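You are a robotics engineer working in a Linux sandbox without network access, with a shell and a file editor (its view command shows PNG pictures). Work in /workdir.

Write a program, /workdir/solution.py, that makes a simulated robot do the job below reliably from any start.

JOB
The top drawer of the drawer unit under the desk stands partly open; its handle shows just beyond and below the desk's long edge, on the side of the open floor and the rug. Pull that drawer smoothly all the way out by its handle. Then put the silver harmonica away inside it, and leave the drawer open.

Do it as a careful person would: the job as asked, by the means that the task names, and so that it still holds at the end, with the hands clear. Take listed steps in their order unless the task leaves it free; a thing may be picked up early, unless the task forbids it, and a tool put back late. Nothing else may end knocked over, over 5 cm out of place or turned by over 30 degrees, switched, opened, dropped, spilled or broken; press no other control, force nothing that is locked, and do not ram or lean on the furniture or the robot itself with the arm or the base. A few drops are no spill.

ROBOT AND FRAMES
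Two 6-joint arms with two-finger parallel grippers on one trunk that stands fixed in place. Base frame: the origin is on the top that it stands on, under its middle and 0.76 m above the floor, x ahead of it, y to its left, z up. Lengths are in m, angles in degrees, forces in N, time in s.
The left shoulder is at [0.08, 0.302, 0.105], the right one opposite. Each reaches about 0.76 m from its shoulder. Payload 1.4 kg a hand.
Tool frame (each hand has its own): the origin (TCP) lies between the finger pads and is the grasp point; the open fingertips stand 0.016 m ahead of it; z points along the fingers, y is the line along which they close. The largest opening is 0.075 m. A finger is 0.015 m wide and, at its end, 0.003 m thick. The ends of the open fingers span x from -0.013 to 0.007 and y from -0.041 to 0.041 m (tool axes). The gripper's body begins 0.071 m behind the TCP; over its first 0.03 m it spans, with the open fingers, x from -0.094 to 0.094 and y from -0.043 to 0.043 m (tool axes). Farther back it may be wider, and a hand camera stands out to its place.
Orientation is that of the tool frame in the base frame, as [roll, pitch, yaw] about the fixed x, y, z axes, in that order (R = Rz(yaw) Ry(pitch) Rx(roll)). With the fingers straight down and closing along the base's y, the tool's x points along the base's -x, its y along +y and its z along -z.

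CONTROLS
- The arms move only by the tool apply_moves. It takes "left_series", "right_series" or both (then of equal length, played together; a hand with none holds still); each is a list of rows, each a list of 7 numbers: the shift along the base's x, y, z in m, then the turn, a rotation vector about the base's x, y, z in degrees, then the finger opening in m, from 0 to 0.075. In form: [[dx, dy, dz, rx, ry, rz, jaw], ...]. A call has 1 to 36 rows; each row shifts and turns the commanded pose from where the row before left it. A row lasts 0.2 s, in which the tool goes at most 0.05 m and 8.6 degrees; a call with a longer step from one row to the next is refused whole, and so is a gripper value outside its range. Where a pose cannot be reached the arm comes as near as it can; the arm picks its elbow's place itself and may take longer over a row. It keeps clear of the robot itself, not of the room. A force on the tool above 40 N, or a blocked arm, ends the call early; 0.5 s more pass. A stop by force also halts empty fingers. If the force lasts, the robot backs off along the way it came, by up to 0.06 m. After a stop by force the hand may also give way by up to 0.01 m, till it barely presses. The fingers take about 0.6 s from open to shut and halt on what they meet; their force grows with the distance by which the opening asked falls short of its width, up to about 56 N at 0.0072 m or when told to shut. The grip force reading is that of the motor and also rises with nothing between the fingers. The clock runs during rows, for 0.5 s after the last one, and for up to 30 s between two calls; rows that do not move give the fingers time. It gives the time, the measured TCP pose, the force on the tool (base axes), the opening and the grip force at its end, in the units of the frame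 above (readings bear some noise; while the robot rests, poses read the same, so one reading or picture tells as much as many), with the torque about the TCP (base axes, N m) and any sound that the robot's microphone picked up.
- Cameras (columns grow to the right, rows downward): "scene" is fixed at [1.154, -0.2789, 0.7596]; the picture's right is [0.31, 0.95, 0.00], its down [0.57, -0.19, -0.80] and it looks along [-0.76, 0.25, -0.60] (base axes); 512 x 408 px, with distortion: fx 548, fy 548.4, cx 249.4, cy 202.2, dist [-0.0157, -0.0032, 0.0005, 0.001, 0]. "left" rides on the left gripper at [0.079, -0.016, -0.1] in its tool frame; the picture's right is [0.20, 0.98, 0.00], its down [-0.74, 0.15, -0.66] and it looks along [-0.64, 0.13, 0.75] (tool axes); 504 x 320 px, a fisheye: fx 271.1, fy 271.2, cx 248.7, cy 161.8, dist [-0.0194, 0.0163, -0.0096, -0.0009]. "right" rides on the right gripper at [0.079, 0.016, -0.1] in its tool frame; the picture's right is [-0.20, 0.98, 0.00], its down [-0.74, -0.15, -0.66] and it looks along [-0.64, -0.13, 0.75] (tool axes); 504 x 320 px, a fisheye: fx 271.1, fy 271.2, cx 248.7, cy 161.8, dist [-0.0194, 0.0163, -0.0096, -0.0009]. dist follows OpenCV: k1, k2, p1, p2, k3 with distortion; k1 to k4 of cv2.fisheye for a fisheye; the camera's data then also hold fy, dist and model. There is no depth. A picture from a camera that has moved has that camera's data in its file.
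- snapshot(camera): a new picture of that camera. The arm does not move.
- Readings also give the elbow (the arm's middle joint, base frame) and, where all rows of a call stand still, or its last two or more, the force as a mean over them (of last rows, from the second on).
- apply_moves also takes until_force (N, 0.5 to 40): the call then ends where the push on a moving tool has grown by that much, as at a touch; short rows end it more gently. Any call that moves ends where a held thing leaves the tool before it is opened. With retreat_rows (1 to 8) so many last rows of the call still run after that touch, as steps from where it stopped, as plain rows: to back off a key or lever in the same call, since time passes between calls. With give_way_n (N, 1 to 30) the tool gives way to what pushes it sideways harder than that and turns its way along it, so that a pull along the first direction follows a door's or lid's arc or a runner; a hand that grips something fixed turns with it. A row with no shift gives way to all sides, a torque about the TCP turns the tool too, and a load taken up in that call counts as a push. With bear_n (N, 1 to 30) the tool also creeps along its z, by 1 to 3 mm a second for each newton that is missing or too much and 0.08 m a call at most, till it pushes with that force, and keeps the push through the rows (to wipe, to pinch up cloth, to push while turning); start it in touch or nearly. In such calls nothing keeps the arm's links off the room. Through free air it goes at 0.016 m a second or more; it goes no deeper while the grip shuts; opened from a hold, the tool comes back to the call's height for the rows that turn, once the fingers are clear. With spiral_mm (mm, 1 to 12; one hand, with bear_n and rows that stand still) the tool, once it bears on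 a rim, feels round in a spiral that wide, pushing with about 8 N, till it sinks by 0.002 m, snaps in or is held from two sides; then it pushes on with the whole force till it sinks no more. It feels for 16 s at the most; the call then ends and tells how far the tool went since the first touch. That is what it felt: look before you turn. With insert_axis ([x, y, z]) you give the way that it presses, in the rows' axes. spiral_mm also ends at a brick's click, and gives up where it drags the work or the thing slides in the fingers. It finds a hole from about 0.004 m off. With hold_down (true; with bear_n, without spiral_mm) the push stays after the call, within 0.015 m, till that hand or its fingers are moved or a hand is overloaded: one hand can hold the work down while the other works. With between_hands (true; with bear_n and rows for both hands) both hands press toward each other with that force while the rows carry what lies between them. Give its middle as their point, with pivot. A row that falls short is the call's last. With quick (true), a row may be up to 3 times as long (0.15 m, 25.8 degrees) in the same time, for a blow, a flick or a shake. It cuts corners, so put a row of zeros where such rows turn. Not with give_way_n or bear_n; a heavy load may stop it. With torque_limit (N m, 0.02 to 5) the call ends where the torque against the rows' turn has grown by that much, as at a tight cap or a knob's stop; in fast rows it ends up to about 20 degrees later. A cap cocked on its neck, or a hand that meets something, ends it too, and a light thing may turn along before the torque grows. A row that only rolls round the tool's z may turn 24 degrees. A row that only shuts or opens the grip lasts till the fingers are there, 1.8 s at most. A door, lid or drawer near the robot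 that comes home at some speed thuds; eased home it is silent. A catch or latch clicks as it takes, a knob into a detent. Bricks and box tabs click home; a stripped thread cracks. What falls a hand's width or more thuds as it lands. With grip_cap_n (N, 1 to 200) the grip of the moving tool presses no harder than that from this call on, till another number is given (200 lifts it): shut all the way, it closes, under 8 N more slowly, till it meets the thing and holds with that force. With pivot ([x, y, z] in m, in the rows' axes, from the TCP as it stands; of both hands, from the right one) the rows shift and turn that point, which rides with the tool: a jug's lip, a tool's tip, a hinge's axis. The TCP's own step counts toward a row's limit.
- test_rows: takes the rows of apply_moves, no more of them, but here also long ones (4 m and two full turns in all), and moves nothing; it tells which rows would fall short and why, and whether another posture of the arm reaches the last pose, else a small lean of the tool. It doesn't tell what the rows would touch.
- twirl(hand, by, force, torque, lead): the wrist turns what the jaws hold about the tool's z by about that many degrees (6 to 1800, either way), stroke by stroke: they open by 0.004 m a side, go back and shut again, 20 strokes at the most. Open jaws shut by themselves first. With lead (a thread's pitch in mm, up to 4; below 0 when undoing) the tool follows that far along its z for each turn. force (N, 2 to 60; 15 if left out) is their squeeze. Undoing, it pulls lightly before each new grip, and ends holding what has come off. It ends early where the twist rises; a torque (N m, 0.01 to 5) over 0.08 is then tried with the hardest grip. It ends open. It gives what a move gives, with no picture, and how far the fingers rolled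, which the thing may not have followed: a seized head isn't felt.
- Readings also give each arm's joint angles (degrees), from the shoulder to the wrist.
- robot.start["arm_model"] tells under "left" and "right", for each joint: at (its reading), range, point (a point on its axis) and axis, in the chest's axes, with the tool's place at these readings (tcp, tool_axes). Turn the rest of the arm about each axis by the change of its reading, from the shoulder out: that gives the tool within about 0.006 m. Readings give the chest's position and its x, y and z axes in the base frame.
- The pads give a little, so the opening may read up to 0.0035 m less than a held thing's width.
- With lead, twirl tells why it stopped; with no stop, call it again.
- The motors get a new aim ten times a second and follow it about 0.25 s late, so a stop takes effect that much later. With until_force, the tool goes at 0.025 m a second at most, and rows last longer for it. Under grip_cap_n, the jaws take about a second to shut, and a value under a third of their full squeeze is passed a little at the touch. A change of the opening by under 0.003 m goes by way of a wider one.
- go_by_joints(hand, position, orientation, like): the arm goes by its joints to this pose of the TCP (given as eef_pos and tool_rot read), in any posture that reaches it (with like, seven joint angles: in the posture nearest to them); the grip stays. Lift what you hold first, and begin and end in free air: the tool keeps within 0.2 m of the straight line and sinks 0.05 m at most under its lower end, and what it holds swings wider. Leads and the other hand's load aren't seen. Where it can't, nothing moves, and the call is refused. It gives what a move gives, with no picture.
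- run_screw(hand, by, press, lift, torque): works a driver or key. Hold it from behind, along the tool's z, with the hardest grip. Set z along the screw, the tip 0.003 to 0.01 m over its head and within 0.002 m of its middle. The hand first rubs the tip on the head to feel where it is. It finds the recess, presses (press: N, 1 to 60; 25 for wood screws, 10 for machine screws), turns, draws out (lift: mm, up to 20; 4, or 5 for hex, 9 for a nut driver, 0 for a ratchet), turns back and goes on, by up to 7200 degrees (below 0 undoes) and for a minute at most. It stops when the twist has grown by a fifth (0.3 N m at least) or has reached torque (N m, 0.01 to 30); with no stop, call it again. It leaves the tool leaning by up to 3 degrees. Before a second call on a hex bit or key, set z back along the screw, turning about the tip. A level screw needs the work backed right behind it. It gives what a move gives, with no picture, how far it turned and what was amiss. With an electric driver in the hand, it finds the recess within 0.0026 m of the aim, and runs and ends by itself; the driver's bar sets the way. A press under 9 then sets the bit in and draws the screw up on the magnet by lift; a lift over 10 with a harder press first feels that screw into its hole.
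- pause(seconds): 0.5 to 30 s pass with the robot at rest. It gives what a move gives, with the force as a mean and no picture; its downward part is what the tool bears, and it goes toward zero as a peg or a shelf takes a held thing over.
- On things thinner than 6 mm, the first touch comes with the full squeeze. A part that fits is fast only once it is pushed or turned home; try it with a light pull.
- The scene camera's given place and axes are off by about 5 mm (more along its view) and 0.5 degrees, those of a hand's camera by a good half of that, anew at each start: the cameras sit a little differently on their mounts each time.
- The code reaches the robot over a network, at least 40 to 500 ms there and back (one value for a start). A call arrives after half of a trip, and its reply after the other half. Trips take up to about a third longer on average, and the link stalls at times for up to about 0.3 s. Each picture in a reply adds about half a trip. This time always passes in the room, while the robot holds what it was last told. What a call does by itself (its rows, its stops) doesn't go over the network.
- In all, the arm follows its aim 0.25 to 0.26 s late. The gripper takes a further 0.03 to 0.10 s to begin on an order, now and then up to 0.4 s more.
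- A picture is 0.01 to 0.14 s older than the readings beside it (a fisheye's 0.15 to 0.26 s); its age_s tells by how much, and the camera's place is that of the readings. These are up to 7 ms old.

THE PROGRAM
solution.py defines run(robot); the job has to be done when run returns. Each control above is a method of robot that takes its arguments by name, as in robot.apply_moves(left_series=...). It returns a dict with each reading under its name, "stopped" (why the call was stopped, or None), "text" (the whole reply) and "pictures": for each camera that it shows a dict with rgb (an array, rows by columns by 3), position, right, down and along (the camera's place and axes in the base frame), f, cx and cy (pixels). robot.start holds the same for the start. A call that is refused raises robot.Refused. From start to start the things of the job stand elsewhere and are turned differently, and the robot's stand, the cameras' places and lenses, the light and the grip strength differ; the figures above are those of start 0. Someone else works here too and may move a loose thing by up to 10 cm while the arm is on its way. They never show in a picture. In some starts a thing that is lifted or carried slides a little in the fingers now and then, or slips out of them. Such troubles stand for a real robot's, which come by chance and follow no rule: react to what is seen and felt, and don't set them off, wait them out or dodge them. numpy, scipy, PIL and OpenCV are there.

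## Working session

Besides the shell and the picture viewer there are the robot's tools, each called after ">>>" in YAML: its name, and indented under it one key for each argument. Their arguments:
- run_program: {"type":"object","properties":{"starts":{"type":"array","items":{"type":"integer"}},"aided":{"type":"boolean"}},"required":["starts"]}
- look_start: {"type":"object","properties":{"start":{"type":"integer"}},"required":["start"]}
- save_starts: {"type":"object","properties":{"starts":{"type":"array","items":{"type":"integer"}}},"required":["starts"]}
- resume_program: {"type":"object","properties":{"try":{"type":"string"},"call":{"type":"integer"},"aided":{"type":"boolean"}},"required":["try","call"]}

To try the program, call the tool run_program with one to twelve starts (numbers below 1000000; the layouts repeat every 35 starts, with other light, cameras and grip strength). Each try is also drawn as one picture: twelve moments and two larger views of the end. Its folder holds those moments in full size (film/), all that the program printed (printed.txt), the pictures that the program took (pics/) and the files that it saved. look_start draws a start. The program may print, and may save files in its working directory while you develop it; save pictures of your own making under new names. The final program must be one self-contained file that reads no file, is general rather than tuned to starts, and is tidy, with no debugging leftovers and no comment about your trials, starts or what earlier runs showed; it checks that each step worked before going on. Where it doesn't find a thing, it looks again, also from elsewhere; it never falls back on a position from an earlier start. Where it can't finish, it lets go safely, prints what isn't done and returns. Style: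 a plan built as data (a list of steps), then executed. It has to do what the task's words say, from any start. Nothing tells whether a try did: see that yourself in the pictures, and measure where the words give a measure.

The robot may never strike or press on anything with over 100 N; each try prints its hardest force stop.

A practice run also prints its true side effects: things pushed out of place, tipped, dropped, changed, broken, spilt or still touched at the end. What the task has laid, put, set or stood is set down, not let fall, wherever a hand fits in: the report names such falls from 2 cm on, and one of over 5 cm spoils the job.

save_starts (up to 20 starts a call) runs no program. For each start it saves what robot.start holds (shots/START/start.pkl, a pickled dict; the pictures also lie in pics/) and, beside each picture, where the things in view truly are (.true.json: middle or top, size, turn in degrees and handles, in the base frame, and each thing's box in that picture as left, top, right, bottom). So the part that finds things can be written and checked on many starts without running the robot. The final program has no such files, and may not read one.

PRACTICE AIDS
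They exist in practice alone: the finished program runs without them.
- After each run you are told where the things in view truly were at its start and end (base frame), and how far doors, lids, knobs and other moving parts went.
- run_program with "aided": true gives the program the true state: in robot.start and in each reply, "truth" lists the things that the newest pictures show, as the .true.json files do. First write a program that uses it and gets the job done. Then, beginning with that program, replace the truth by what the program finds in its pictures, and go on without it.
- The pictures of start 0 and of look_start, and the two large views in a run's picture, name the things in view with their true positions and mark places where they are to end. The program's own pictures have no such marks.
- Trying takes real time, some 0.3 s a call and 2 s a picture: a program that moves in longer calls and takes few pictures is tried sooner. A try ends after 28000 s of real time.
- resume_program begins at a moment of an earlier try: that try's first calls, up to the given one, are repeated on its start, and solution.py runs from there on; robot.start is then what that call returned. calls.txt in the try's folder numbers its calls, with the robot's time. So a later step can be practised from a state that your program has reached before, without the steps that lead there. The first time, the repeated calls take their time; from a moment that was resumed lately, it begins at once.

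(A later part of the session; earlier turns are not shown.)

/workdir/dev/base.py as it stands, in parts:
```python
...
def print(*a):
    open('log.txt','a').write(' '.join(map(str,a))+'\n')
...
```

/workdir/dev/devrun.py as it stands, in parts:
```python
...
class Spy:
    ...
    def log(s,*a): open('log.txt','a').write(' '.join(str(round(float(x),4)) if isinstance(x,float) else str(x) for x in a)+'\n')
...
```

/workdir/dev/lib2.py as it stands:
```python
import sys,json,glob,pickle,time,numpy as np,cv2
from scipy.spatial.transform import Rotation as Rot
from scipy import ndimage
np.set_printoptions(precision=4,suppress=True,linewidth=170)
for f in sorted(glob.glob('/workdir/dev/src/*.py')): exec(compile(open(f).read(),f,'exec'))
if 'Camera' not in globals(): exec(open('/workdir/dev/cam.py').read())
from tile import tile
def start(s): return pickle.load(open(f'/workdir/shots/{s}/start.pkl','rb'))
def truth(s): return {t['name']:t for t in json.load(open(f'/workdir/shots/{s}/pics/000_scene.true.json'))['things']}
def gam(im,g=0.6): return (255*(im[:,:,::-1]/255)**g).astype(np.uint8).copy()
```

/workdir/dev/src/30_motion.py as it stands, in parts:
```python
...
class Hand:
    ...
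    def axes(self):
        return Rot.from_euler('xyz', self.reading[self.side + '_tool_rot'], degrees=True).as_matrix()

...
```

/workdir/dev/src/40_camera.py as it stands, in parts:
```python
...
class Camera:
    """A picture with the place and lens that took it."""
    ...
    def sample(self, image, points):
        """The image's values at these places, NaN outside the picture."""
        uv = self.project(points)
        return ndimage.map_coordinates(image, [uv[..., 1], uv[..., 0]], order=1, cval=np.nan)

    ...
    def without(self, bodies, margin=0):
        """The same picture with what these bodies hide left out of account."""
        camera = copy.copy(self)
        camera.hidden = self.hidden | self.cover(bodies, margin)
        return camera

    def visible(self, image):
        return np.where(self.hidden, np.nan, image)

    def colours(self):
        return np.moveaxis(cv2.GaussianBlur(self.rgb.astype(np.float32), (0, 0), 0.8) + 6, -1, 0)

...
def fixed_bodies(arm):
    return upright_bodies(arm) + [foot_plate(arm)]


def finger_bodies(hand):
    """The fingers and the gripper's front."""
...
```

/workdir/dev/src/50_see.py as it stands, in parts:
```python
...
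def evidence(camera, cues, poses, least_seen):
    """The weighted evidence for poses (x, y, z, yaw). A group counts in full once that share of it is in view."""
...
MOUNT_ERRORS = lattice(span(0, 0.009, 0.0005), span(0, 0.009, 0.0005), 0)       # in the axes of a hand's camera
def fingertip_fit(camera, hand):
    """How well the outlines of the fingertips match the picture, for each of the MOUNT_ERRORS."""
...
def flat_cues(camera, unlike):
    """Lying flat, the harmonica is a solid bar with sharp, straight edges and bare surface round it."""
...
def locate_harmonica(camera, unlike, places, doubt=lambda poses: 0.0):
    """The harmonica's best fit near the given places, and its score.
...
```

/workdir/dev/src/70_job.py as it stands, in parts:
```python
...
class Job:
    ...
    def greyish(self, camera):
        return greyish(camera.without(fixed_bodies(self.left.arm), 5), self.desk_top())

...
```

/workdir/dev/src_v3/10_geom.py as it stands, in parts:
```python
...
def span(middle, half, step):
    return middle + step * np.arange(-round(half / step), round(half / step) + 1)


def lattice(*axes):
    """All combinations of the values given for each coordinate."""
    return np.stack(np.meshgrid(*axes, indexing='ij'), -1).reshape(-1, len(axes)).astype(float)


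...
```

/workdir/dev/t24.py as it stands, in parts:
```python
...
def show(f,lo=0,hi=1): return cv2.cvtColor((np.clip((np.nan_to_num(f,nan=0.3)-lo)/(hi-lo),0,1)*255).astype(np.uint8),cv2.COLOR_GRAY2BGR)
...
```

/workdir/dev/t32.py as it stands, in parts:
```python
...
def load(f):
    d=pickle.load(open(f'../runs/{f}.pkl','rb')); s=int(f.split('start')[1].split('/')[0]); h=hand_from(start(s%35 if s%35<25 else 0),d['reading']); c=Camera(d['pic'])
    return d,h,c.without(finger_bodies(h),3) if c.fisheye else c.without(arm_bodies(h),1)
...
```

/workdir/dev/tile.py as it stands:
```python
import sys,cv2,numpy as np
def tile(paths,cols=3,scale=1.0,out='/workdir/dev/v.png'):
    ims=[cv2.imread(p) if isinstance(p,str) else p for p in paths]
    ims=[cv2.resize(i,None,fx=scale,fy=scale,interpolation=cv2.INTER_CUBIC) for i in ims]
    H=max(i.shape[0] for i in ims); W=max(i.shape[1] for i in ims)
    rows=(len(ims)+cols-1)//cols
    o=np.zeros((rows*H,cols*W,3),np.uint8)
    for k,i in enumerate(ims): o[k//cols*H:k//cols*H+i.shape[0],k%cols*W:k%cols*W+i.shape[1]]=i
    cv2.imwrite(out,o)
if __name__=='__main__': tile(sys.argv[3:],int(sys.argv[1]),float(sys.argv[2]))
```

```bash
cd /workdir; cat dev/src/70_job.py; cat dev/devrun.py dev/spy.py dev/t18.py dev/t32.py
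```

```text
# ---------------------------------------------------------------- the job

# Poses of the left hand, as position and the angles of tool_axes: one that hides nothing from the
# scene camera, and those from which its own camera looks round.
ASIDE = ((0.25, 0.5, 0.13), (50, -15))
OVER_DRAWER = [((0.42, 0.17, 0.03), (90,)), ((0.45, 0.09, 0.03), (90,))]
OVER_DESK = [((0.16, 0.14, 0.11), (-150, -8)), ((0.02, 0.16, 0.11), (165, -8)), ((-0.08, 0.22, 0.12), (120, -8)),
             ((0.14, 0.15, 0.11), (-62, -8))]

BAR_DEPTH = 0.005                       # the bar is gripped this far ahead of the TCP
GRIP_TILTS, HOOK_TILT, HOOK_JAW = (-8.0, 0.0), 10.0, 0.07
HOOK_GAPS = (0.02, 0.025, 0.016)        # from the bar's middle to the hooking fingertip, try by try
FIRM_LAG = 0.024                        # with its command this far ahead, the hand pulls harder than the runners hold
SURE_FIT, GOOD_FIT, FAIR_FIT = 2.6, 2.3, 1.9        # scores of locate_harmonica


def pulling_axes(tilt):
    """Fingers down and closing along x, their tips tilted away from the robot."""
    return turn(Y, -tilt) @ tool_axes(90.0)


def twist(yaw, other):
    """The least turn that brings a bar from one heading in line with another."""
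    return (other - yaw + 90) % 180 - 90


class Job:
    def __init__(self, robot):
        self.robot = robot
        self.left, self.right = Hand(robot, 'left'), Hand(robot, 'right')
        self.room = Room()
        self.drawer_out = self.carrying = self.stowed = False
        self.hook_gaps = cycle(HOOK_GAPS)
        self.stop = None                            # where the scene camera saw the handle at its stop
        self.before = None                          # its picture from before the harmonica was touched
        self.sighting = self.harmonica = self.grasp = self.spot = None
        self.doubts = []                            # where it seemed to lie but could not be picked up
        self.way_out = Z, -np.inf                   # the direction and the level that lead into free air

    # ------------------------------------------------------------ moving and looking

    def go_to(self, pose):
        self.left.travel(np.array(pose[0]), tool_axes(*pose[1]), self.room, step=0.03)

    def withdraw(self):
        (way, level), hand = self.way_out, self.left
        self.way_out = Z, -np.inf
        if hand.position[2] < level:
            hand.shift(way / way[2] * (level - hand.position[2]), step=0.01)

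    def touch_down(self, target, beyond, at_most):
        """Lowers the hand until it touches, between so much above a target and so much beyond; then takes the push away."""
        hand, above = self.left, target + 0.006 * Z
        for _ in range(2):
            rows = [hand.line(leg, (0, 0, 0), 0.004) for leg in (above - hand.position, -(0.006 + beyond) * Z)]
            if not hand.play(np.vstack(rows), until_force=8):
                hand.shift(np.clip(hand.position[2] - target[2] + beyond, 0, 0.01) * Z, step=0.004)
            if hand.position[2] < target[2] + 0.012:
                break
        if hand.position[2] > target[2] + at_most:
            raise Trouble('the hand did not get all the way down')

    def scene(self):
        camera = Camera(self.robot.snapshot(camera='scene')['pictures']['scene'])
        return camera.without(arm_bodies(self.left) + arm_bodies(self.right), 1)

    def make_room(self):
        """Swings the right arm round to its own side."""
        hand = self.right
        if hand.position[1] > hand.arm.points[0, 1] + 0.1:
            hand.play(hand.route_rows([hand.posture, np.r_[0, hand.posture[1:]]], 0.03))
            if hand.position[1] > hand.arm.points[0, 1] + 0.1:
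                raise Trouble('it did not get there')

    # ------------------------------------------------------------ the drawer

    def find_handle(self):
        for pose in (None, ASIDE, *OVER_DRAWER):
            if pose:
                self.go_to(pose)
            handle = locate_handle(self.left.look() if pose in OVER_DRAWER else self.scene())
            if handle is not None:
                self.room.put_drawer(handle)
                return
        raise Trouble('no camera shows it')

    def aim_at_handle(self, from_afar=False):
        """Updates the handle's place from the hand's camera. From close by, the fingers hide the bar's end."""
        handle = locate_handle(self.left.look(), self.room.handle)
        if handle is None:
            raise Trouble('the handle is not where it was expected')
        self.room.handle = np.where((True, from_afar, False), handle, self.room.handle)

    def aim_at_front(self):
        """Updates the handle's x from the drawer's front, with the hand right over that."""
        x = locate_front(self.left.look(), self.hold_on_bar())
        if x is None:
            raise Trouble("the drawer's front is not where it was expected")
        self.room.handle[0] = x

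    def hold_on_bar(self):
        """The place on the bar, well between the posts, that lets the arm reach farthest."""
        return self.room.handle + Y * np.clip(self.left.arm.points[0, 1] - 0.044 - self.room.handle[1], -0.028, 0.028)

    def reach(self, start, tilt):
        """How far along x the hand can go from start with the elbow still bent."""
        way = np.arange(0.0, 0.45, 0.002)
        q, reached = self.left.arm.inverse(start + way[:, None] * X, pulling_axes(np.full(len(way), tilt)))
        return way[reached & (q[:, 2] > 30)].max(initial=0.0)

    def beyond_grip(self):
        return self.drawer_out or self.reach(self.hold_on_bar(), GRIP_TILTS[1]) < 0.06

    def grip_handle(self):
        hand, axes = self.left, pulling_axes(GRIP_TILTS[0])
        hand.set_jaw(0.034)
        hand.travel(self.hold_on_bar() - 0.11 * axes[:, 2], axes, self.room, step=0.03)
        self.way_out = -axes[:, 2], HANDLE_Z + 0.1
        self.aim_at_handle(from_afar=True)
        for distance in (0.06, 0.03):
            hand.move(self.hold_on_bar() - distance * axes[:, 2], axes, step=0.012)
            self.aim_at_handle()
        if hand.shift(self.hold_on_bar() - BAR_DEPTH * axes[:, 2] - hand.position, step=0.005, until_force=14):
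            raise Trouble('the fingers met something on the way')
        hand.set_jaw(0.0, force=22)
        if not 0.007 < hand.width < 0.02:
            raise Trouble('the fingers did not close on the bar')

    def draw(self, tilt):
        """One slow, even pull as far as the arm reaches or the drawer gives; then the pull is taken away.

        Tells how far the hand got and whether the drawer held it back."""
        hand, start = self.left, self.left.position
        way = self.reach(start, tilt)
        spin = rotation_between(hand.axes, pulling_axes(tilt))[1] * Y
        stopped = hand.shift(way * X, spin, max(0.005, way / 32), until_force=15)
        got = hand.position[0] - start[0]
        if not stopped:
            hand.shift(-0.8 * max(way - got, 0) * X, step=0.006)
        return got, bool(stopped) or way - got > FIRM_LAG

    def pull_drawer(self):
        hand, before = self.left, self.left.position[0]
        self.way_out = Z, HANDLE_Z + 0.1
        self.draw(GRIP_TILTS[1])
        if hand.width < 0.007:
            raise Trouble('the handle slipped out of the fingers')
        self.room.handle[0] += hand.position[0] - before
        hand.set_jaw(0.02)
        self.withdraw()

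    def hook_handle(self):
        """The grip may end short of the stop; the outer finger of the open hand, behind the bar, reaches farther."""
        hand, axes, gap = self.left, pulling_axes(HOOK_TILT), next(self.hook_gaps)
        outer_tip, inner_tip = lattice(-0.003, (-HOOK_JAW / 2, HOOK_JAW / 2), 0.016) @ axes.T

        def hook(height):
            return self.hold_on_bar() + (-gap - outer_tip[0], 0, height - inner_tip[2])
        hand.travel(hook(0.085), axes, self.room)
        self.way_out = Z, hand.position[2]
        hand.set_jaw(HOOK_JAW)
        for height in (0.06, 0.035):
            self.aim_at_front()
            hand.move(hook(height), axes, step=0.01)
        self.touch_down(hook(FLOOR_Z), 0.002, at_most=0.016)
        hand.shift(0.005 * Z)

    def ease_to_stop(self):
        hand = self.left
        for _ in range(4):
            hand.shift((0, 0, 0), rotation_between(hand.axes, pulling_axes(HOOK_TILT))[1] * Y)
            got, held_back = self.draw(HOOK_TILT)
            if got < 0.008:
                break
        self.room.handle[0] = hand.position[0] + HOOK_JAW / 2 + 0.005 + BAR_RADIUS
        self.stop = locate_handle(self.scene(), self.room.handle)
        hand.shift(-0.009 * X, step=0.005)
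        self.withdraw()
        if got >= 0.008 or not held_back:
            raise Trouble('the stop was not felt')
        self.aim_at_front()
        self.drawer_out = True

    def drawer_floor(self):
        return self.room.handle + lattice(span(-0.29, 0.208, 0.008), span(0, 0.152, 0.008), FLOOR_Z)

    def drawer_in(self, camera):
        """Checks in a scene picture that the drawer is at its stop, and shifts the camera to where the hand finds it."""
        camera, handle = copy.copy(camera), locate_handle(camera, self.room.handle)
        if self.stop is not None and (handle is None or handle[0] < self.stop[0] - 0.006):
            self.drawer_out = False
            raise Trouble('the drawer is no longer all the way out')
        if handle is not None:
            camera.position = camera.position + self.room.handle - handle
        return camera

    def look_into_drawer(self):
        self.go_to(ASIDE)
        camera, floor = self.drawer_in(self.scene()), self.drawer_floor()
        things = (sharp(camera, floor) > 0.5) | (np.hypot(*tints(camera, floor)) > 0.15)
        self.room.clutter['drawer'] = Clutter(camera, things, floor.min(0), floor.max(0), DRAWER_CLUTTER)
        self.before = camera

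    # ------------------------------------------------------------ finding the harmonica

    def desk_top(self):
        return lattice(np.arange(-0.16, self.room.desk_edge - 0.025, 0.008), span(0.14, 0.24, 0.008), 0)

    def greyish(self, camera):
        return greyish(camera.without(fixed_bodies(self.left.arm), 5), self.desk_top())

    def on_desk(self, camera, new=np.nan):
        """The harmonica's best fit among what is grey or new on the desk."""
        def doubt(poses):
            return sum(0.15 * (np.linalg.norm(poses[:, :3] - place, axis=1) < 0.05) for place in self.doubts)
        camera = camera.without(upright_bodies(self.left.arm), 1.5)
        grey = camera.without([foot_plate(self.left.arm)], 1.5).visible(self.greyish(camera))
        return locate_harmonica(camera, np.fmax(grey, new), self.desk_top(), doubt)

    def in_drawer(self, camera):
        """The harmonica's best fit among what has come into the drawer. Nothing else does, so a weaker fit counts."""
        camera = self.drawer_in(camera)
        lie, score = locate_harmonica(camera, changed(camera, self.before), self.drawer_floor())
        return Fit(lie, score + 0.5)

    def map_desk(self, camera, lie):
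        """Notes what else lies on the desk."""
        desk = self.desk_top()
        things = (self.greyish(camera) > 0.6) | (np.hypot(*tints(camera, desk)) > 0.35)
        things &= ~camera.without(fixed_bodies(self.left.arm) + [harmonica_body(lie)], 5).hidden
        self.room.clutter['desk'] = Clutter(camera, things, (-0.32, -0.15, 0), (desk[:, 0].max() - 0.02, 0.55), DESK_CLUTTER)

    def find_harmonica(self):
        self.go_to(ASIDE)
        self.room.misreading = np.zeros(3)
        scene = self.scene()
        camera = aligned(scene, self.greyish(scene), self.left.arm)
        fit = self.on_desk(camera)
        if self.sighting is not None:
            fit = best_of(fit, self.on_desk(camera, changed(scene, self.before)), self.in_drawer(scene))
        self.map_desk(camera, fit.lie)
        if fit.score < FAIR_FIT:
            fit = self.search_desk()
            self.map_desk(camera, fit.lie)
        if self.sighting is None:
            self.before.hidden = self.before.hidden | camera.cover([harmonica_body(fit.lie)], 4)
        self.sighting = self.harmonica = fit.lie
        self.doubts.append(fit.lie.place)

    def search_desk(self):
        """Looks over the desk with the hand's camera."""
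        fits = []
        for pose in OVER_DESK:
            self.go_to(pose)
            fits.append(self.on_desk(self.left.look()))
            if fits[-1].score > SURE_FIT:
                break
        if best_of(*fits).score < GOOD_FIT:
            self.doubts = []
            raise Trouble('no camera shows it')
        return best_of(*fits)

    def look_again(self):
        """Updates the harmonica's lie from the hand's camera; tells how far its ends are from where they were."""
        old, camera = self.harmonica, self.left.look()
        places = old.place + lattice(span(0, 0.042, 0.006), span(0, 0.042, 0.006), 0)

        def doubt(poses):
            away = np.linalg.norm(poses[:, :3] - old.place, axis=1) / 0.05
            return 0.3 * np.minimum(away ** 2 / 2 + (twist(old.yaw, poses[:, 3]) / 30) ** 2, 1)
        unlike = sharp(camera, places) if old.place[2] < 0 else self.greyish(camera)
        seen, score = locate_harmonica(camera, unlike, places, doubt)
        if score < FAIR_FIT:
            raise Trouble('it is not where it was seen before')
        turned = twist(old.yaw, seen.yaw)
        self.harmonica = Lie(seen.place, old.yaw + turned)
        self.room.misreading = np.clip(self.sighting.place - seen.place, -0.03, 0.03)
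        return np.linalg.norm(seen.place - old.place) + abs(np.radians(turned)) * HARMONICA[0] / 2

    # ------------------------------------------------------------ moving the harmonica

    def may_descend(self, grasp, spare):
        """Whether the robot's own check lets the hand down into a grasp, with so much to spare at either finger."""
        hand = self.left
        tcp, axes = grasp_pose(grasp, self.harmonica)
        way = [hand.position, tcp + 0.034 * way_back(grasp, self.harmonica), tcp + 0.006 * Z, tcp - spare * Z]
        rows = hand.rows(np.array(way), np.array([hand.axes, axes, axes, axes]))
        rows[:, 6] = min(opening(grasp) + 2 * spare, 0.075)
        return hand.allows(rows)

    def hover(self):
        """Goes over the harmonica, ready for the best grasp, and follows it until it lies where it is expected."""
        hand, self.grasp = self.left, None
        for looks in range(6):
            for grasp in ranked_grasps(hand.arm, self.harmonica, self.room, self.grasp, 8 * looks ** 2):
                tcp, axes = grasp_pose(grasp, self.harmonica)
                back = HOVER * way_back(grasp, self.harmonica)
                if abs(opening(grasp) - hand.jaw) > 0.002:
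                    hand.set_jaw(opening(grasp))
                hand.travel(tcp + back, axes, self.room)
                if self.may_descend(grasp, 0.002):
                    break
            else:
                raise Trouble('it cannot be reached where it lies')
            self.grasp = grasp
            if self.look_again() < 0.015 and self.may_descend(grasp, 0.002):
                return
        raise Trouble('it does not stay in one place')

    def pick(self):
        hand, back = self.left, way_back(self.grasp, self.harmonica)
        tcp, axes = grasp_pose(self.grasp, self.harmonica)
        self.way_out = back, tcp[2] + 0.045 * back[2]
        hand.move(tcp + 0.038 * back, axes, step=0.008)
        if self.look_again() > 0.025:
            raise Trouble('it has moved')
        tcp, axes = grasp_pose(self.grasp, self.harmonica)
        hand.move(tcp + 0.034 * back, axes, step=0.008)
        self.touch_down(tcp, 0.016, at_most=0.02)
        hand.shift(0.002 * Z)
        hand.set_jaw(0.0, force=35)
        if not 0.017 < hand.width < 0.036:
            raise Trouble('the fingers did not close on it')
        self.carrying, self.doubts = True, []
        self.grasp = self.grasp._replace(skew=0.0, side=0.0)    # it has lined up with the fingers
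        self.withdraw()
        self.check_hold()

    def holding(self):
        return self.carrying and 0.016 < self.left.width < 0.036

    def check_hold(self):
        if not self.holding():
            raise Trouble('it slipped out of the fingers')

    def carry(self):
        hand = self.left
        level = max(hand.position[2], HANDLE_Z + 0.08)
        self.spot = best_spot(hand.arm, self.grasp, self.room, hand.posture, level)
        high, low, tcp, axes = way_down(self.grasp, self.spot, self.room, level)
        hand.travel(high, axes, self.room, self.grasp, step=0.018)
        self.way_out = Z, tcp[2] + 0.12
        hand.move(low, axes, step=0.018)
        self.check_hold()

    def let_down(self, lie):
        """Lowers the harmonica until the surface bears it, and lets go."""
        hand, tcp = self.left, grasp_pose(self.grasp, lie)[0]
        self.touch_down(tcp, 0.018, at_most=0.025)
        self.check_hold()
        hand.set_jaw(RELEASE_JAW)
        self.carrying = False
        self.withdraw()

    def set_down(self):
        self.let_down(self.spot)
        self.stowed = True

    def check(self):
        self.go_to(ASIDE)
        if self.in_drawer(self.scene()).score < GOOD_FIT:
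            self.stowed = False
            raise Trouble('the harmonica is not seen in the drawer')

    # ------------------------------------------------------------ after a trouble

    def get_clear(self):
        """Lets go of anything but the harmonica and rises into free air."""
        hand = self.left
        hand.set_jaw(hand.jaw)
        if not self.holding():
            self.carrying = False
            if hand.jaw == 0:
                hand.set_jaw(min(hand.width + 0.009, 0.075))
        self.withdraw()

    def give_up(self):
        """Puts the harmonica back where it was taken, if it is still in the hand."""
        if self.holding():
            tcp, axes = grasp_pose(self.grasp, self.harmonica)
            self.way_out = Z, tcp[2] + 0.05
            self.left.travel(tcp + 0.04 * Z, axes, self.room, self.grasp)
            self.let_down(self.harmonica)
        self.go_to(ASIDE)


# ---------------------------------------------------------------- the plan

Step = namedtuple('Step', 'aim action needless')

PLAN = [
    Step('move the right arm out of the way', Job.make_room, lambda job: False),
    Step("find the top drawer's handle", Job.find_handle, lambda job: job.drawer_out),
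    Step('grip the handle', Job.grip_handle, Job.beyond_grip),
    Step('pull the drawer out', Job.pull_drawer, Job.beyond_grip),
    Step('hook a finger behind the handle', Job.hook_handle, lambda job: job.drawer_out),
    Step('ease the drawer against its stop', Job.ease_to_stop, lambda job: job.drawer_out),
    Step('see what lies in the drawer', Job.look_into_drawer, lambda job: job.before is not None),
    Step('find the harmonica', Job.find_harmonica, lambda job: job.carrying or job.stowed),
    Step('reach over the harmonica', Job.hover, lambda job: job.carrying or job.stowed),
    Step('pick the harmonica up', Job.pick, lambda job: job.carrying or job.stowed),
    Step('carry the harmonica into the drawer', Job.carry, lambda job: job.stowed),
    Step('set the harmonica down', Job.set_down, lambda job: job.stowed),
    Step('take the hand away and check the result', Job.check, lambda job: False),
]
TRIES = 5                               # so often one step may fail


def run(robot):
    """Works through the plan; after a trouble the hand gets clear and the steps still needed are taken again."""
    job, failures = Job(robot), Counter()
    while max(failures.values(), default=0) < TRIES:
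        try:
            for step in PLAN:
                if not step.needless(job):
                    step.action(job)
            print('Done: the drawer is all the way out and the harmonica lies in it.')
            return
        except (Trouble, robot.Refused) as trouble:
            print(f'Could not {step.aim}: {trouble}.')
            failures[step] += 1
            job.get_clear()
    try:
        job.give_up()
    except (Trouble, robot.Refused) as trouble:
        print(f'Could not let go and take the hand away: {trouble}.')
    if not job.drawer_out:
        print('Not done: the drawer is not all the way out.')
    if not job.stowed:
        print('Not done: the harmonica has not been set down in the drawer.')

import pickle, traceback
np.set_printoptions(precision=4,suppress=True,linewidth=200)
class Spy:
    def __init__(s,robot):
        s.r=robot; s.start=robot.start; s.Refused=robot.Refused; s.last=robot.start; s.n=0; s.tag='start'; s.truth={}; s.keep(robot.start)
    def keep(s,r):
        for t in r.get('truth',[]): s.truth[t['name']]=t
    def log(s,*a): open('log.txt','a').write(' '.join(str(round(float(x),4)) if isinstance(x,float) else str(x) for x in a)+'\n')
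    def snapshot(s,camera):
        s.n+=1; r=s.r.snapshot(camera=camera); s.keep(r)
        pickle.dump(dict(tag=s.tag,cam=camera,pic=r['pictures'][camera],reading={k:v for k,v in s.last.items() if k not in('pictures','text','truth')},truth=dict(s.truth),seen=[t['name'] for t in r.get('truth',[])]),open(f's{s.n:03d}_{camera}.pkl','wb'))
        return r
    def apply_moves(s,**k):
        s.n+=1; r=s.r.apply_moves(**k); s.last=r; s.keep(r); h='left' if 'left_series' in k else 'right'
        rows=np.array(k[h+'_series'])
        open('moves.txt','a').write(f"{s.n} {s.tag} {h} t={r['time']} n={len(rows)} d={rows[:,:3].sum(0)} p={r[h+'_eef_pos']} F={r[h+'_wrist_force']} T={r[h+'_wrist_torque']} w={r[h+'_grip_width']} g={r[h+'_grip_force']} r={r[h+'_tool_rot']} q={r[h+'_joint angles']} {(r['stopped'] or '')[:60]}\n")
        if r['stopped'] and 'as was asked' not in r['stopped']: s.log('  STOP',s.n,r['stopped'])
        return r
    def test_rows(s,**k):
        s.n+=1; r=s.r.test_rows(**k)
        if 'fall short' in r['text']: s.log('  TEST',r['text'][:30],r['text'][r['text'].find('('):][:110])
        return r
    def pause(s,**k):
        s.n+=1; r=s.r.pause(**k); s.last=r; return r

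# ---- dev wrappers
real_run=run; SPY=[None]
def _wrap(obj,name,fmt):
    f=getattr(obj,name) if not isinstance(obj,dict) else obj[name]
    def g(*a,**k):
        r=f(*a,**k)
        try: SPY[0].log('  ',name,*fmt(r,*a,**k))
        except Exception as e: SPY[0].log('logerr',name,e)
        return r
    if isinstance(obj,dict): obj[name]=g
    else: setattr(obj,name,g)
def _tr(n): return SPY[0].truth.get(n)
def _mm(v): return np.round(1000*np.asarray(v)).astype(int)
_bp=best_pose; LAST=[0]
def best_pose(*a):
    r=_bp(*a); LAST[0]=r[1]; return r
def _h(r,c,near=None):
    t=_tr('top pedestal drawer')
    return ('fish' if c.fisheye else 'scene',SPY[0].n,None if r is None else _mm(r-(t['handles'][0] if t else 0))[:2],round(float(LAST[0]),2),t and t['handles'][0][0])
def _m(r,c,u,p,*a):
    t=_tr('harmonica') or dict(centre=[0,0,0],yaw=0)
    return ('fish' if c.fisheye else 'scene',SPY[0].n,'z',round(float(p[0,2]),2),'err',_mm(r[0].place-t['centre'])[:2],round((r[0].yaw-t['yaw']+90)%180-90),'sc',round(float(r[1]),2),t['centre'],t['yaw'])
G=globals()
_wrap(G,'locate_handle',_h); _wrap(G,'locate_harmonica',_m)
_wrap(G,'locate_front',lambda r,c,n:(SPY[0].n,r and _mm(r-_tr('top pedestal drawer')['handles'][0][0]),round(float(LAST[0]),2)))
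_wrap(G,'best_spot',lambda r,arm,g,room,*a:(_mm(r.place-room.handle),r.yaw))
def _g(r,arm,lie,room,*a):
    if not r: return ('none',)
    g=Grasp(*np.array(r[0])[:,None]); return (np.array(r[0]),'gap',_mm(grasp_gaps(arm,g,lie,room,[0,.03,.06])))
_wrap(G,'ranked_grasps',_g)
_wrap(Job,'draw',lambda r,s,t:(_mm(r[0]),r[1],s.left.reading['left_tool_rot']))
_wrap(Job,'touch_down',lambda r,s,t,b,**k:(_mm(s.left.position-t),))
_wrap(Job,'check_hold',lambda r,s:(s.left.width,))
def _step(st):
    def act(job):
        SPY[0].tag=st.action.__name__; SPY[0].log(SPY[0].tag,SPY[0].n,SPY[0].last['time']); JOB[0]=job
        try: st.action(job)
        except Trouble as e:
            SPY[0].log('TROUBLE',str(e)[:100]); SPY[0].tag='trouble'; job.left.look(); raise
    return st._replace(action=act)
JOB=[None]
PLAN[:]=[_step(s) for s in PLAN]
def run(robot):
    SPY[0]=Spy(robot)
    try: real_run(SPY[0])
    except Exception: SPY[0].log(traceback.format_exc()[-900:]); print('CRASH')
    SPY[0].log('END',SPY[0].last['time'])
    pickle.dump({k:vars(v) for k,v in JOB[0].room.clutter.items()},open('clutter.pk','wb'))
from lib2 import *
ims=[]
for f in sys.argv[1:]:
    d=pickle.load(open(f,'rb')); ims.append(d['pic']['rgb'][:,:,::-1].copy())
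tile(ims,3,1.0)
from t21 import *
from t24 import show,draw
def load(f):
    d=pickle.load(open(f'../runs/{f}.pkl','rb')); s=int(f.split('start')[1].split('/')[0]); h=hand_from(start(s%35 if s%35<25 else 0),d['reading']); c=Camera(d['pic'])
    return d,h,c.without(finger_bodies(h),3) if c.fisheye else c.without(arm_bodies(h),1)
DESK=lattice(np.arange(-0.16,0.153,0.008), span(0.14,0.24,0.008),0)
if __name__=='__main__':
  ims=[]
  for f,f0 in (('017_start9/s089_scene','017_start9/s057_scene'),('014_start0/s080_scene','014_start0/s058_scene'),('017_start9/s107_scene','017_start9/s089_scene')):
    d,h,c=load(f); c0=load(f0)[2]; u,v=c.project(d['truth']['harmonica']['centre']).astype(int)
    for im in (gam(c.rgb,0.8),show(greyish(c,DESK)),show(changed(c,c0))): ims.append(cv2.resize(im[v-40:v+40,u-63:u+63],None,fx=3,fy=3,interpolation=cv2.INTER_CUBIC))
  for f in ('017_start9/s093_left','014_start0/s075_left','014_start0/s083_left'):
    d,h,c=load(f); g=greyish(c.without(fixed_bodies(h.arm),5),DESK)
    for im in (gam(c.rgb,0.8),show(c.visible(g)),show(sharp(c,np.array([d['truth']['harmonica']['centre']])))): ims.append(im[:240,63:441])
  ims=[ims[i] for k in range(3) for i in (3*k,3*k+1,3*k+2)]+ims[9:]
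  tile(ims,3)
```

```bash
cd /workdir/dev; ls ../runs | tail -5; python3 t18.py ../runs/028_start83/s047_left.pkl ../runs/028_start83/s050_left.pkl ../runs/028_start84/s046_left.pkl ../runs/028_start84/s049_left.pkl ../runs/028_start84/s066_left.pkl ../runs/028_start83/s091_left.pkl ../runs/028_start83/s100_left.pkl ../runs/028_start83/s105_left.pkl ../runs/028_start83/s113_left.pkl; sed -n 1,40p ../runs/028_start83/log.txt
```

```text
027_start83
027_start84
028_start83
028_start84
028_start86
make_room 0 0.0
find_handle 0 0.0
   locate_handle scene 1 [-1  7] 1.42 0.328
grip_handle 1 0.0
   locate_handle fish 5 [-8  9] 1.46 0.328
   locate_handle fish 7 [-6  7] 1.38 0.328
   locate_handle fish 9 [-6  6] 1.26 0.328
pull_drawer 11 14.2
   draw 221 True [174.8, 0.6, -92.2]
hook_handle 14 29.7
   locate_front 18 -6 0.94
   locate_front 20 -5 0.93
   touch_down [ 1  0 -2]
ease_to_stop 24 43.6
   draw 37 True [-174.1, 0.1, -91.0]
   draw -2 True [-172.8, 0.8, -91.6]
   locate_handle scene 29 [-1  5] 1.45 0.573
   locate_front 32 -6 0.97
look_into_drawer 32 56.2
   locate_handle scene 35 [-1  5] 1.58 0.573
find_harmonica 35 61.4
   locate_harmonica scene 38 z 0.0 err [6 1] -3 sc 2.36 [0.114, 0.165, 0.011] 26.0
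hover 38 62.9
   ranked_grasps [ 0.     0.    11.     0.     0.01   5.5    0.015] gap [23]
   locate_harmonica fish 43 z 0.0 err [ 0 14] -5 sc 2.49 [0.114, 0.165, 0.011] 26.0
   ranked_grasps [ 0.     0.    11.     0.     0.02  25.5    0.015] gap [22]
   locate_harmonica fish 47 z 0.0 err [-6 13] -4 sc 2.42 [0.114, 0.165, 0.011] 26.0
pick 48 76.4
   locate_harmonica fish 50 z 0.0 err [ 0 11] -2 sc 1.73 [0.07, 0.125, 0.011] 25.0
TROUBLE it is not where it was seen before
make_room 53 82.2
find_harmonica 53 82.2
   locate_harmonica scene 56 z 0.0 err [6 1] -1 sc 2.53 [0.07, 0.125, 0.011] 25.0
   locate_harmonica scene 56 z 0.0 err [3 0] -1 sc 2.6 [0.07, 0.125, 0.011] 25.0
   locate_handle scene 56 [-1  5] 1.58 0.573
   locate_harmonica scene 56 z -0.27 err [243 -28] -87 sc 1.18 [0.07, 0.125, 0.011] 25.0
hover 56 85.9
   ranked_grasps [180.      0.    -11.      0.      0.01   -5.5     0.015] gap [23]
   locate_harmonica fish 61 z 0.0 err [19 11] -3 sc 3.13 [0.07, 0.125, 0.011] 25.0
   ranked_grasps [180.     0.   -11.     0.     0.    -5.5    0.01] gap [21]
```

View /workdir/dev/v.png

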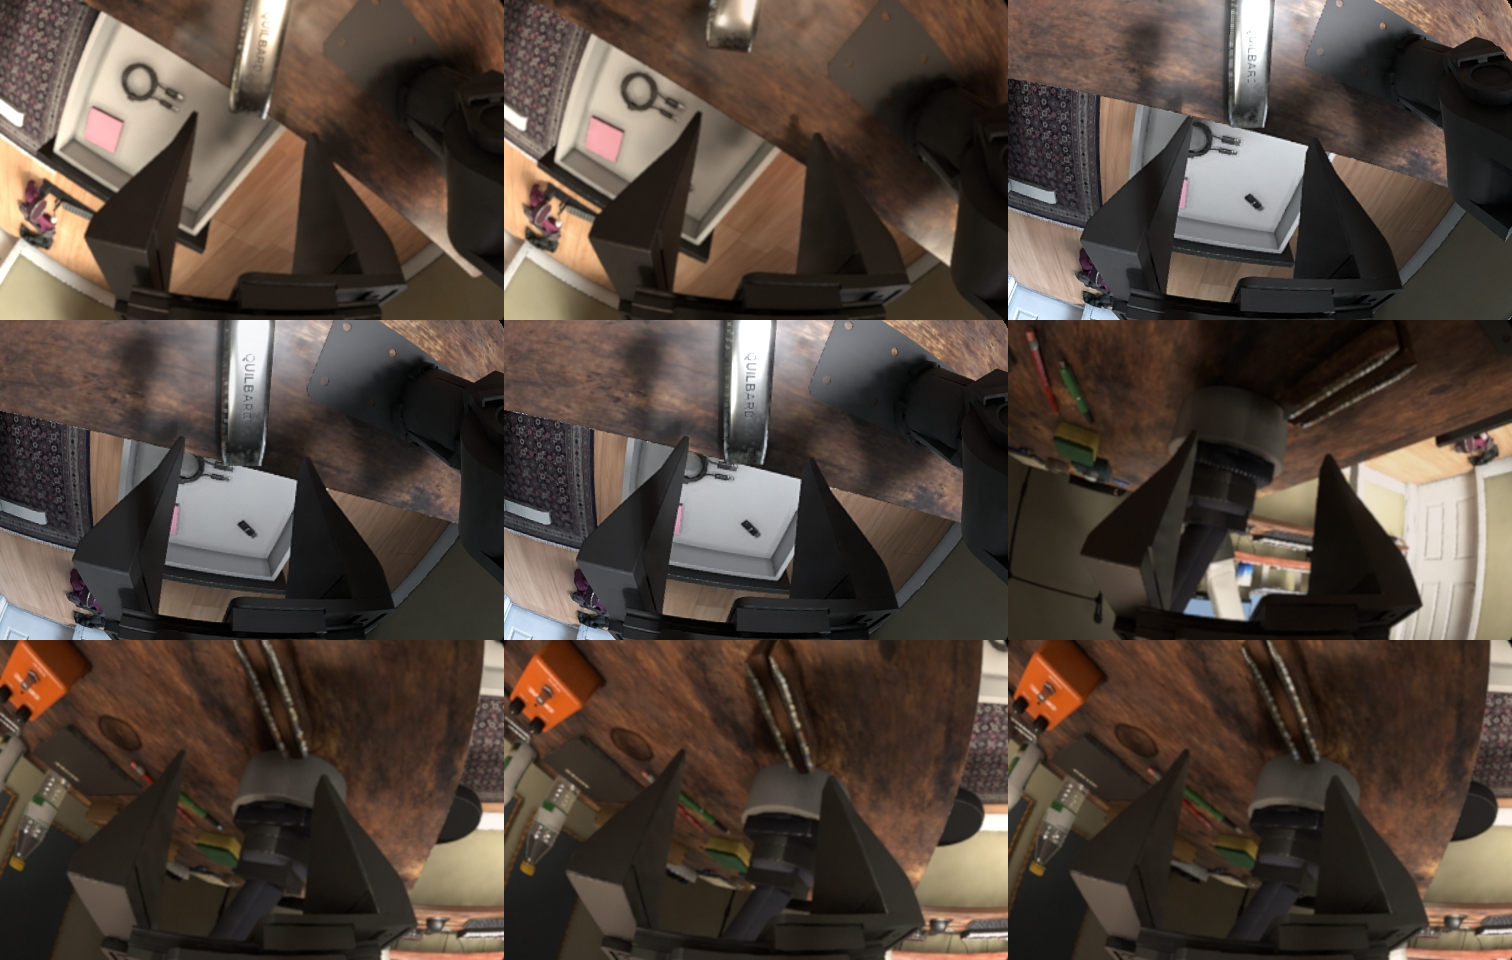

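```bash
cd /workdir/dev; cat lib2.py; cat t21.py | head -40; cat t24.py | head -30; cat > t58.py <<'E'
from t32 import *
ims=[]
for f in ('028_start84/s046_left','028_start84/s049_left','028_start84/s066_left'):
    d,h,c=load(f); t=d['truth']['harmonica']
    desk=lattice(np.arange(-0.16,0.178-0.025,0.008), span(0.14,0.24,0.008),0)
    g=greyish(c.without(fixed_bodies(h.arm),5),desk)
    red,green,blue=np.log(c.colours())
    v=c.sample(c.without(fixed_bodies(h.arm),5).visible(red-green),desk); print(np.isfinite(v).sum(),np.nanpercentile(v,[10,25,50,75,90]))
    v=c.sample(c.without(fixed_bodies(h.arm),5).visible(green-blue),desk); print(np.isfinite(v).sum(),np.nanpercentile(v,[10,25,50,75,90]))
    p=np.r_[t['centre'][:2],0]
    fit=locate_harmonica(c,g,p+lattice(span(0,.042,.006),span(0,.042,.006),0)); print(fit,t['centre'])
    pose=np.r_[fit.lie.place,fit.lie.yaw][None]
    print([round(float(evidence(c,[q],pose,.5)[0]),2) for q in flat_cues(c,g)])
    ims+= [gam(c.rgb,0.8),show(c.visible(g))]
tile(ims,2)
E
python3 t58.py
```

```text
import sys,json,glob,pickle,time,numpy as np,cv2
from scipy.spatial.transform import Rotation as Rot
from scipy import ndimage
np.set_printoptions(precision=4,suppress=True,linewidth=170)
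for f in sorted(glob.glob('/workdir/dev/src/*.py')): exec(compile(open(f).read(),f,'exec'))
if 'Camera' not in globals(): exec(open('/workdir/dev/cam.py').read())
from tile import tile
def start(s): return pickle.load(open(f'/workdir/shots/{s}/start.pkl','rb'))
def truth(s): return {t['name']:t for t in json.load(open(f'/workdir/shots/{s}/pics/000_scene.true.json'))['things']}
def gam(im,g=0.6): return (255*(im[:,:,::-1]/255)**g).astype(np.uint8).copy()
from lib2 import *
class Rb:
    def __init__(s,st): s.start=st
def hand_from(st,reading,side='left'):
    h=Hand(Rb(st),side); h.reading=reading; return h
def contour(im,m,col=(0,255,0),k=1):
    m=cv2.resize(m.astype(np.uint8),None,fx=k,fy=k,interpolation=cv2.INTER_NEAREST)
    cv2.drawContours(im,cv2.findContours(m,cv2.RETR_LIST,cv2.CHAIN_APPROX_NONE)[0],-1,col,1); return im
if __name__=='__main__':
    ims=[]
    for s in (0,7,11,16):
        st=start(s); c=Camera(st['pictures']['scene']); h=hand_from(st,st)
        im=cv2.resize(gam(c.rgb,0.7),None,fx=2,fy=2); contour(im,c.cover(fixed_bodies(h.arm)),k=2); contour(im,c.cover(arm_bodies(h)),(0,255,255),k=2)
        u,v=(2*c.project([0.03,0.17,0.05])).astype(int); ims.append(cv2.copyMakeBorder(im,300,300,300,300,0)[v+300-180:v+300+140,u+300-252:u+300+252])
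    for s,f in ((3,'010_start3/s027'),(8,'010_start8/s048'),(9,'010_start9/s056'),(10,'008_start10/s026'),(5,'008_start5/s026')):
        d=pickle.load(open(f'../runs/{f}_left.pkl','rb')); c=Camera(d['pic']); h=hand_from(start(s),d['reading'])
        im=gam(c.rgb,0.6); contour(im,c.cover(finger_bodies(h))); contour(im,c.cover(fixed_bodies(h.arm)[:3]+fixed_bodies(h.arm)[4:]),(255,255,0)); ims.append(im)
    tile(ims,3,1.0)
from t21 import *
def show(f,lo=0,hi=1): return cv2.cvtColor((np.clip((np.nan_to_num(f,nan=0.3)-lo)/(hi-lo),0,1)*255).astype(np.uint8),cv2.COLOR_GRAY2BGR)
def draw(im,c,lie,col=(0,255,0)):
    P=np.array([[-1,-1],[-1,1],[0,1],[1,1],[1,-1],[0,-1]])*HARMONICA[:2]/2; P=np.c_[P,np.full(6,0.018)]@turn(Z,lie.yaw).T+lie.place
    cv2.polylines(im,[np.rint(c.project(P)*8).astype(np.int32)],True,col,1,cv2.LINE_AA,3)
if __name__=='__main__':
  ims=[]
  for s,f in ((3,'010_start3/s046'),(8,'010_start8/s048'),(8,'010_start8/s050'),(8,'010_start8/s071'),(9,'010_start9/s043'),(9,'010_start9/s045'),(9,'010_start9/s056'),(10,'008_start10/s024'),(10,'008_start10/s026'),(5,'008_start5/s026')):
    d=pickle.load(open(f'../runs/{f}_left.pkl','rb')); c=Camera(d['pic']); h=hand_from(start(s),d['reading']); H=d['truth']['harmonica']
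    hid=c.cover(finger_bodies(h),3); near=np.array(H['centre'])*[1,1,0]
    g=greyish(c,lattice(span(0.02,0.12,0.006),span(0.12,0.2,0.006),0),hid|c.cover(fixed_bodies(h.arm)[:3]+fixed_bodies(h.arm)[4:]))
    lie,sc=locate_harmonica(c,hid,g,lattice(span(near[0],0.11,0.007),span(near[1],0.11,0.007),0),np.arange(0,180,12))
    print(f,np.round(1000*(lie.place-near))[:2],round((lie.yaw-H['yaw']+90)%180-90),round(sc,2),np.array(SCORES[-1][1]))
    im=gam(c.rgb,0.7); draw(im,c,lie); ims+=[im[:230,65:440],show(np.where(hid,np.nan,g))[:230,65:440]]
  tile(ims,4,1.0)
630 [0.0018 0.107  0.1851 0.2217 0.2432]
630 [-0.0066  0.0291  0.0834  0.1239  0.1561]
Fit(lie=Lie(place=array([0.0965, 0.1428, 0.    ]), yaw=np.float64(18.0)), score=np.float64(2.8090258921626465)) [0.098, 0.16, 0.011]
[0.8, 0.5, 0.35, -0.17, -0.24, -0.14, 0.56, 0.39, 0.43, 0.17, 0.33, -0.12, -0.05]
409 [0.044  0.1237 0.1886 0.2239 0.2484]
409 [-0.0036  0.0392  0.0829  0.1248  0.1568]
Fit(lie=Lie(place=array([0.095 , 0.1443, 0.    ]), yaw=np.float64(18.599999999999998)), score=np.float64(2.7284131559021114)) [0.098, 0.16, 0.011]
[0.8, 0.5, 0.35, -0.16, -0.3, -0.13, 0.56, 0.39, 0.39, 0.19, 0.33, -0.14, -0.05]
439 [-0.0002  0.1131  0.1818  0.2207  0.2462]
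439 [-0.0085  0.0293  0.0812  0.1187  0.1536]
Fit(lie=Lie(place=array([0.0958, 0.1443, 0.    ]), yaw=np.float64(18.599999999999998)), score=np.float64(2.747375406430038)) [0.098, 0.16, 0.011]
[0.8, 0.5, 0.35, -0.14, -0.3, -0.12, 0.55, 0.38, 0.41, 0.18, 0.32, -0.13, -0.06]
```

View /workdir/dev/v.png

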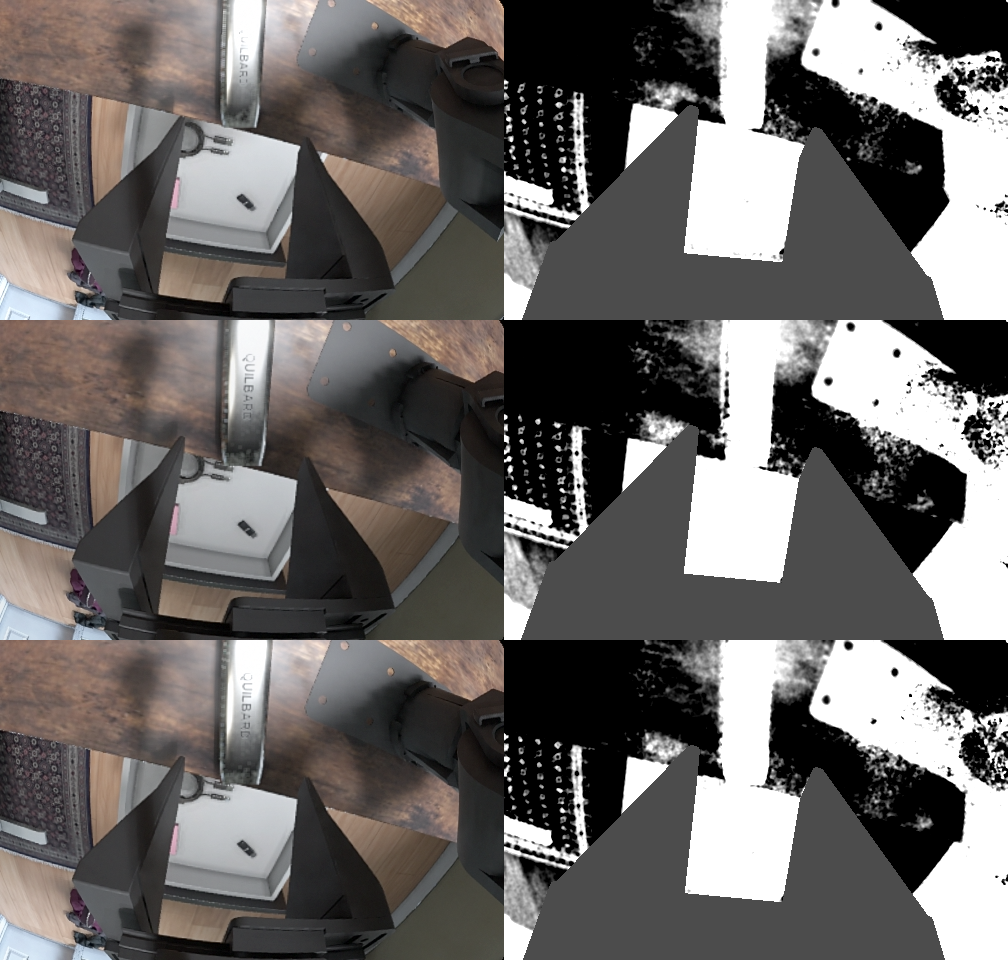

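```bash
cd /workdir/dev; cat > t59.py <<'E'
from t32 import *
import glob
run='028_start84'
mf=np.zeros(len(MOUNT_ERRORS))
for f in sorted(glob.glob(f'../runs/{run}/s*_left.pkl')):
    n=int(f[-12:-9])
    if n>66: break
    d,h,_=load(f[8:-4]); c=Camera(d['pic']); one=fingertip_fit(c,h); mf+=one
    print(n,d['tag'],MOUNT_ERRORS[one.argmax()],MOUNT_ERRORS[mf.argmax()],round(one.max(),2))
    if n in (46,49,66):
        c.position+=c.axes@MOUNT_ERRORS[mf.argmax()]; c=c.without(finger_bodies(h),3)
        t=d['truth']['harmonica']
        desk=lattice(np.arange(-0.16,0.178-0.025,0.008), span(0.14,0.24,0.008),0)
        g=greyish(c.without(fixed_bodies(h.arm),5),desk)
        p=np.r_[t['centre'][:2],0]+[-.005,-.014,0]
        for dx in (0,0.001,0.002,0.003):
          fit=locate_harmonica(c,g,p+dx+lattice(span(0,.042,.006),span(0,.042,.006),-dx)); 
          pose=np.r_[fit.lie.place,fit.lie.yaw][None]
          print('  ',pose,round(fit.score,2),[round(float(evidence(c,[q],pose,.5)[0]),2) for q in flat_cues(c,g)])
E
python3 t59.py; grep -n "" ../runs/028_start84/log.txt | sed -n 20,34p
```

```text
5 grip_handle [ 0.0035 -0.0015  0.    ] [ 0.0035 -0.0015  0.    ] 0.72
7 grip_handle [ 0.0035 -0.0015  0.    ] [ 0.0035 -0.0015  0.    ] 0.65
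9 grip_handle [ 0.004 -0.001  0.   ] [ 0.0035 -0.0015  0.    ] 0.64
18 hook_handle [ 0.0035 -0.001   0.    ] [ 0.0035 -0.0015  0.    ] 0.96
20 hook_handle [ 0.0035 -0.0015  0.    ] [ 0.0035 -0.0015  0.    ] 0.95
31 ease_to_stop [ 0.0035 -0.0015  0.    ] [ 0.0035 -0.0015  0.    ] 0.96
42 hover [ 0.003 -0.003  0.   ] [ 0.0035 -0.0015  0.    ] 0.91
46 hover [ 0.003  -0.0025  0.    ] [ 0.0035 -0.002   0.    ] 0.9
   [[ 0.093   0.1452  0.     18.    ]] 2.84 [0.8, 0.5, 0.35, -0.15, -0.25, -0.14, 0.57, 0.38, 0.43, 0.17, 0.33, -0.11, -0.05]
   [[ 0.0932  0.1455  0.     18.    ]] 2.84 [0.8, 0.5, 0.35, -0.16, -0.23, -0.13, 0.56, 0.37, 0.44, 0.17, 0.33, -0.11, -0.05]
   [[ 0.0927  0.145   0.     18.6   ]] 2.82 [0.8, 0.5, 0.35, -0.15, -0.27, -0.14, 0.58, 0.39, 0.42, 0.18, 0.32, -0.11, -0.05]
   [[ 0.093   0.1452  0.     18.    ]] 2.84 [0.8, 0.5, 0.35, -0.15, -0.25, -0.14, 0.57, 0.38, 0.43, 0.17, 0.33, -0.11, -0.05]
49 pick [ 0.003  -0.0025  0.    ] [ 0.0035 -0.002   0.    ] 0.81
   [[ 0.09    0.1452  0.     16.8   ]] 1.8 [0.05, 0.0, 0.16, 0.0, 0.0, 0.0, 0.56, 0.37, 0.34, 0.21, 0.31, -0.13, -0.08]
   [[ 0.0925  0.1462  0.     17.4   ]] 1.8 [0.03, 0.02, 0.12, 0.0, 0.0, 0.0, 0.58, 0.39, 0.35, 0.2, 0.33, -0.17, -0.05]
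   [[ 0.0927  0.1465  0.     17.4   ]] 1.81 [0.03, 0.02, 0.12, 0.0, 0.0, 0.0, 0.57, 0.4, 0.36, 0.19, 0.33, -0.16, -0.05]
   [[ 0.09    0.1452  0.     16.8   ]] 1.8 [0.05, 0.0, 0.16, 0.0, 0.0, 0.0, 0.56, 0.37, 0.34, 0.21, 0.31, -0.13, -0.08]
50 trouble [ 0.003  -0.0025  0.    ] [ 0.0035 -0.002   0.    ] 0.81
59 hover [ 0.003  -0.0025  0.    ] [ 0.0035 -0.002   0.    ] 0.92
63 hover [ 0.003  -0.0025  0.    ] [ 0.003 -0.002  0.   ] 0.89
66 pick [ 0.0035 -0.0025  0.    ] [ 0.003 -0.002  0.   ] 0.82
   [[ 0.0922  0.146   0.     18.6   ]] 2.63 [0.8, 0.5, 0.35, -0.22, -0.3, -0.16, 0.56, 0.39, 0.41, 0.17, 0.31, -0.12, -0.06]
   [[ 0.091   0.1455  0.     18.    ]] 2.61 [0.8, 0.5, 0.35, -0.21, -0.3, -0.17, 0.55, 0.4, 0.4, 0.17, 0.3, -0.12, -0.08]
   [[ 0.092   0.1457  0.     18.6   ]] 2.63 [0.8, 0.5, 0.35, -0.22, -0.3, -0.16, 0.56, 0.4, 0.4, 0.17, 0.3, -0.11, -0.06]
   [[ 0.0922  0.146   0.     18.6   ]] 2.63 [0.8, 0.5, 0.35, -0.22, -0.3, -0.16, 0.56, 0.39, 0.41, 0.17, 0.31, -0.12, -0.06]
20:   locate_handle scene 34 [5 5] 1.93 0.573
21:find_harmonica 34 68.7
22:   locate_harmonica scene 37 z 0.0 err [4 1] -2 sc 2.8 [0.098, 0.16, 0.011] 16.0
23:hover 37 71.1
24:   ranked_grasps [ 0.    -8.    11.     0.     0.02   5.5    0.015] gap [24]
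25:   locate_harmonica fish 42 z 0.0 err [ -3 -14] 3 sc 2.9 [0.098, 0.16, 0.011] 16.0
26:   ranked_grasps [ 0.    -8.    11.     0.     0.03   5.5    0.015] gap [25]
27:   locate_harmonica fish 46 z 0.0 err [ -5 -14] 2 sc 2.83 [0.098, 0.16, 0.011] 16.0
28:pick 47 87.1
29:   locate_harmonica fish 49 z 0.0 err [ -8 -14] 1 sc 1.81 [0.098, 0.16, 0.011] 16.0
30:TROUBLE it is not where it was seen before
31:make_room 52 95.2
32:find_harmonica 52 95.2
33:   locate_harmonica scene 55 z 0.0 err [4 1] -2 sc 2.64 [0.098, 0.16, 0.011] 16.0
34:   locate_harmonica scene 55 z 0.0 err [4 1] -2 sc 2.64 [0.098, 0.16, 0.011] 16.0
```

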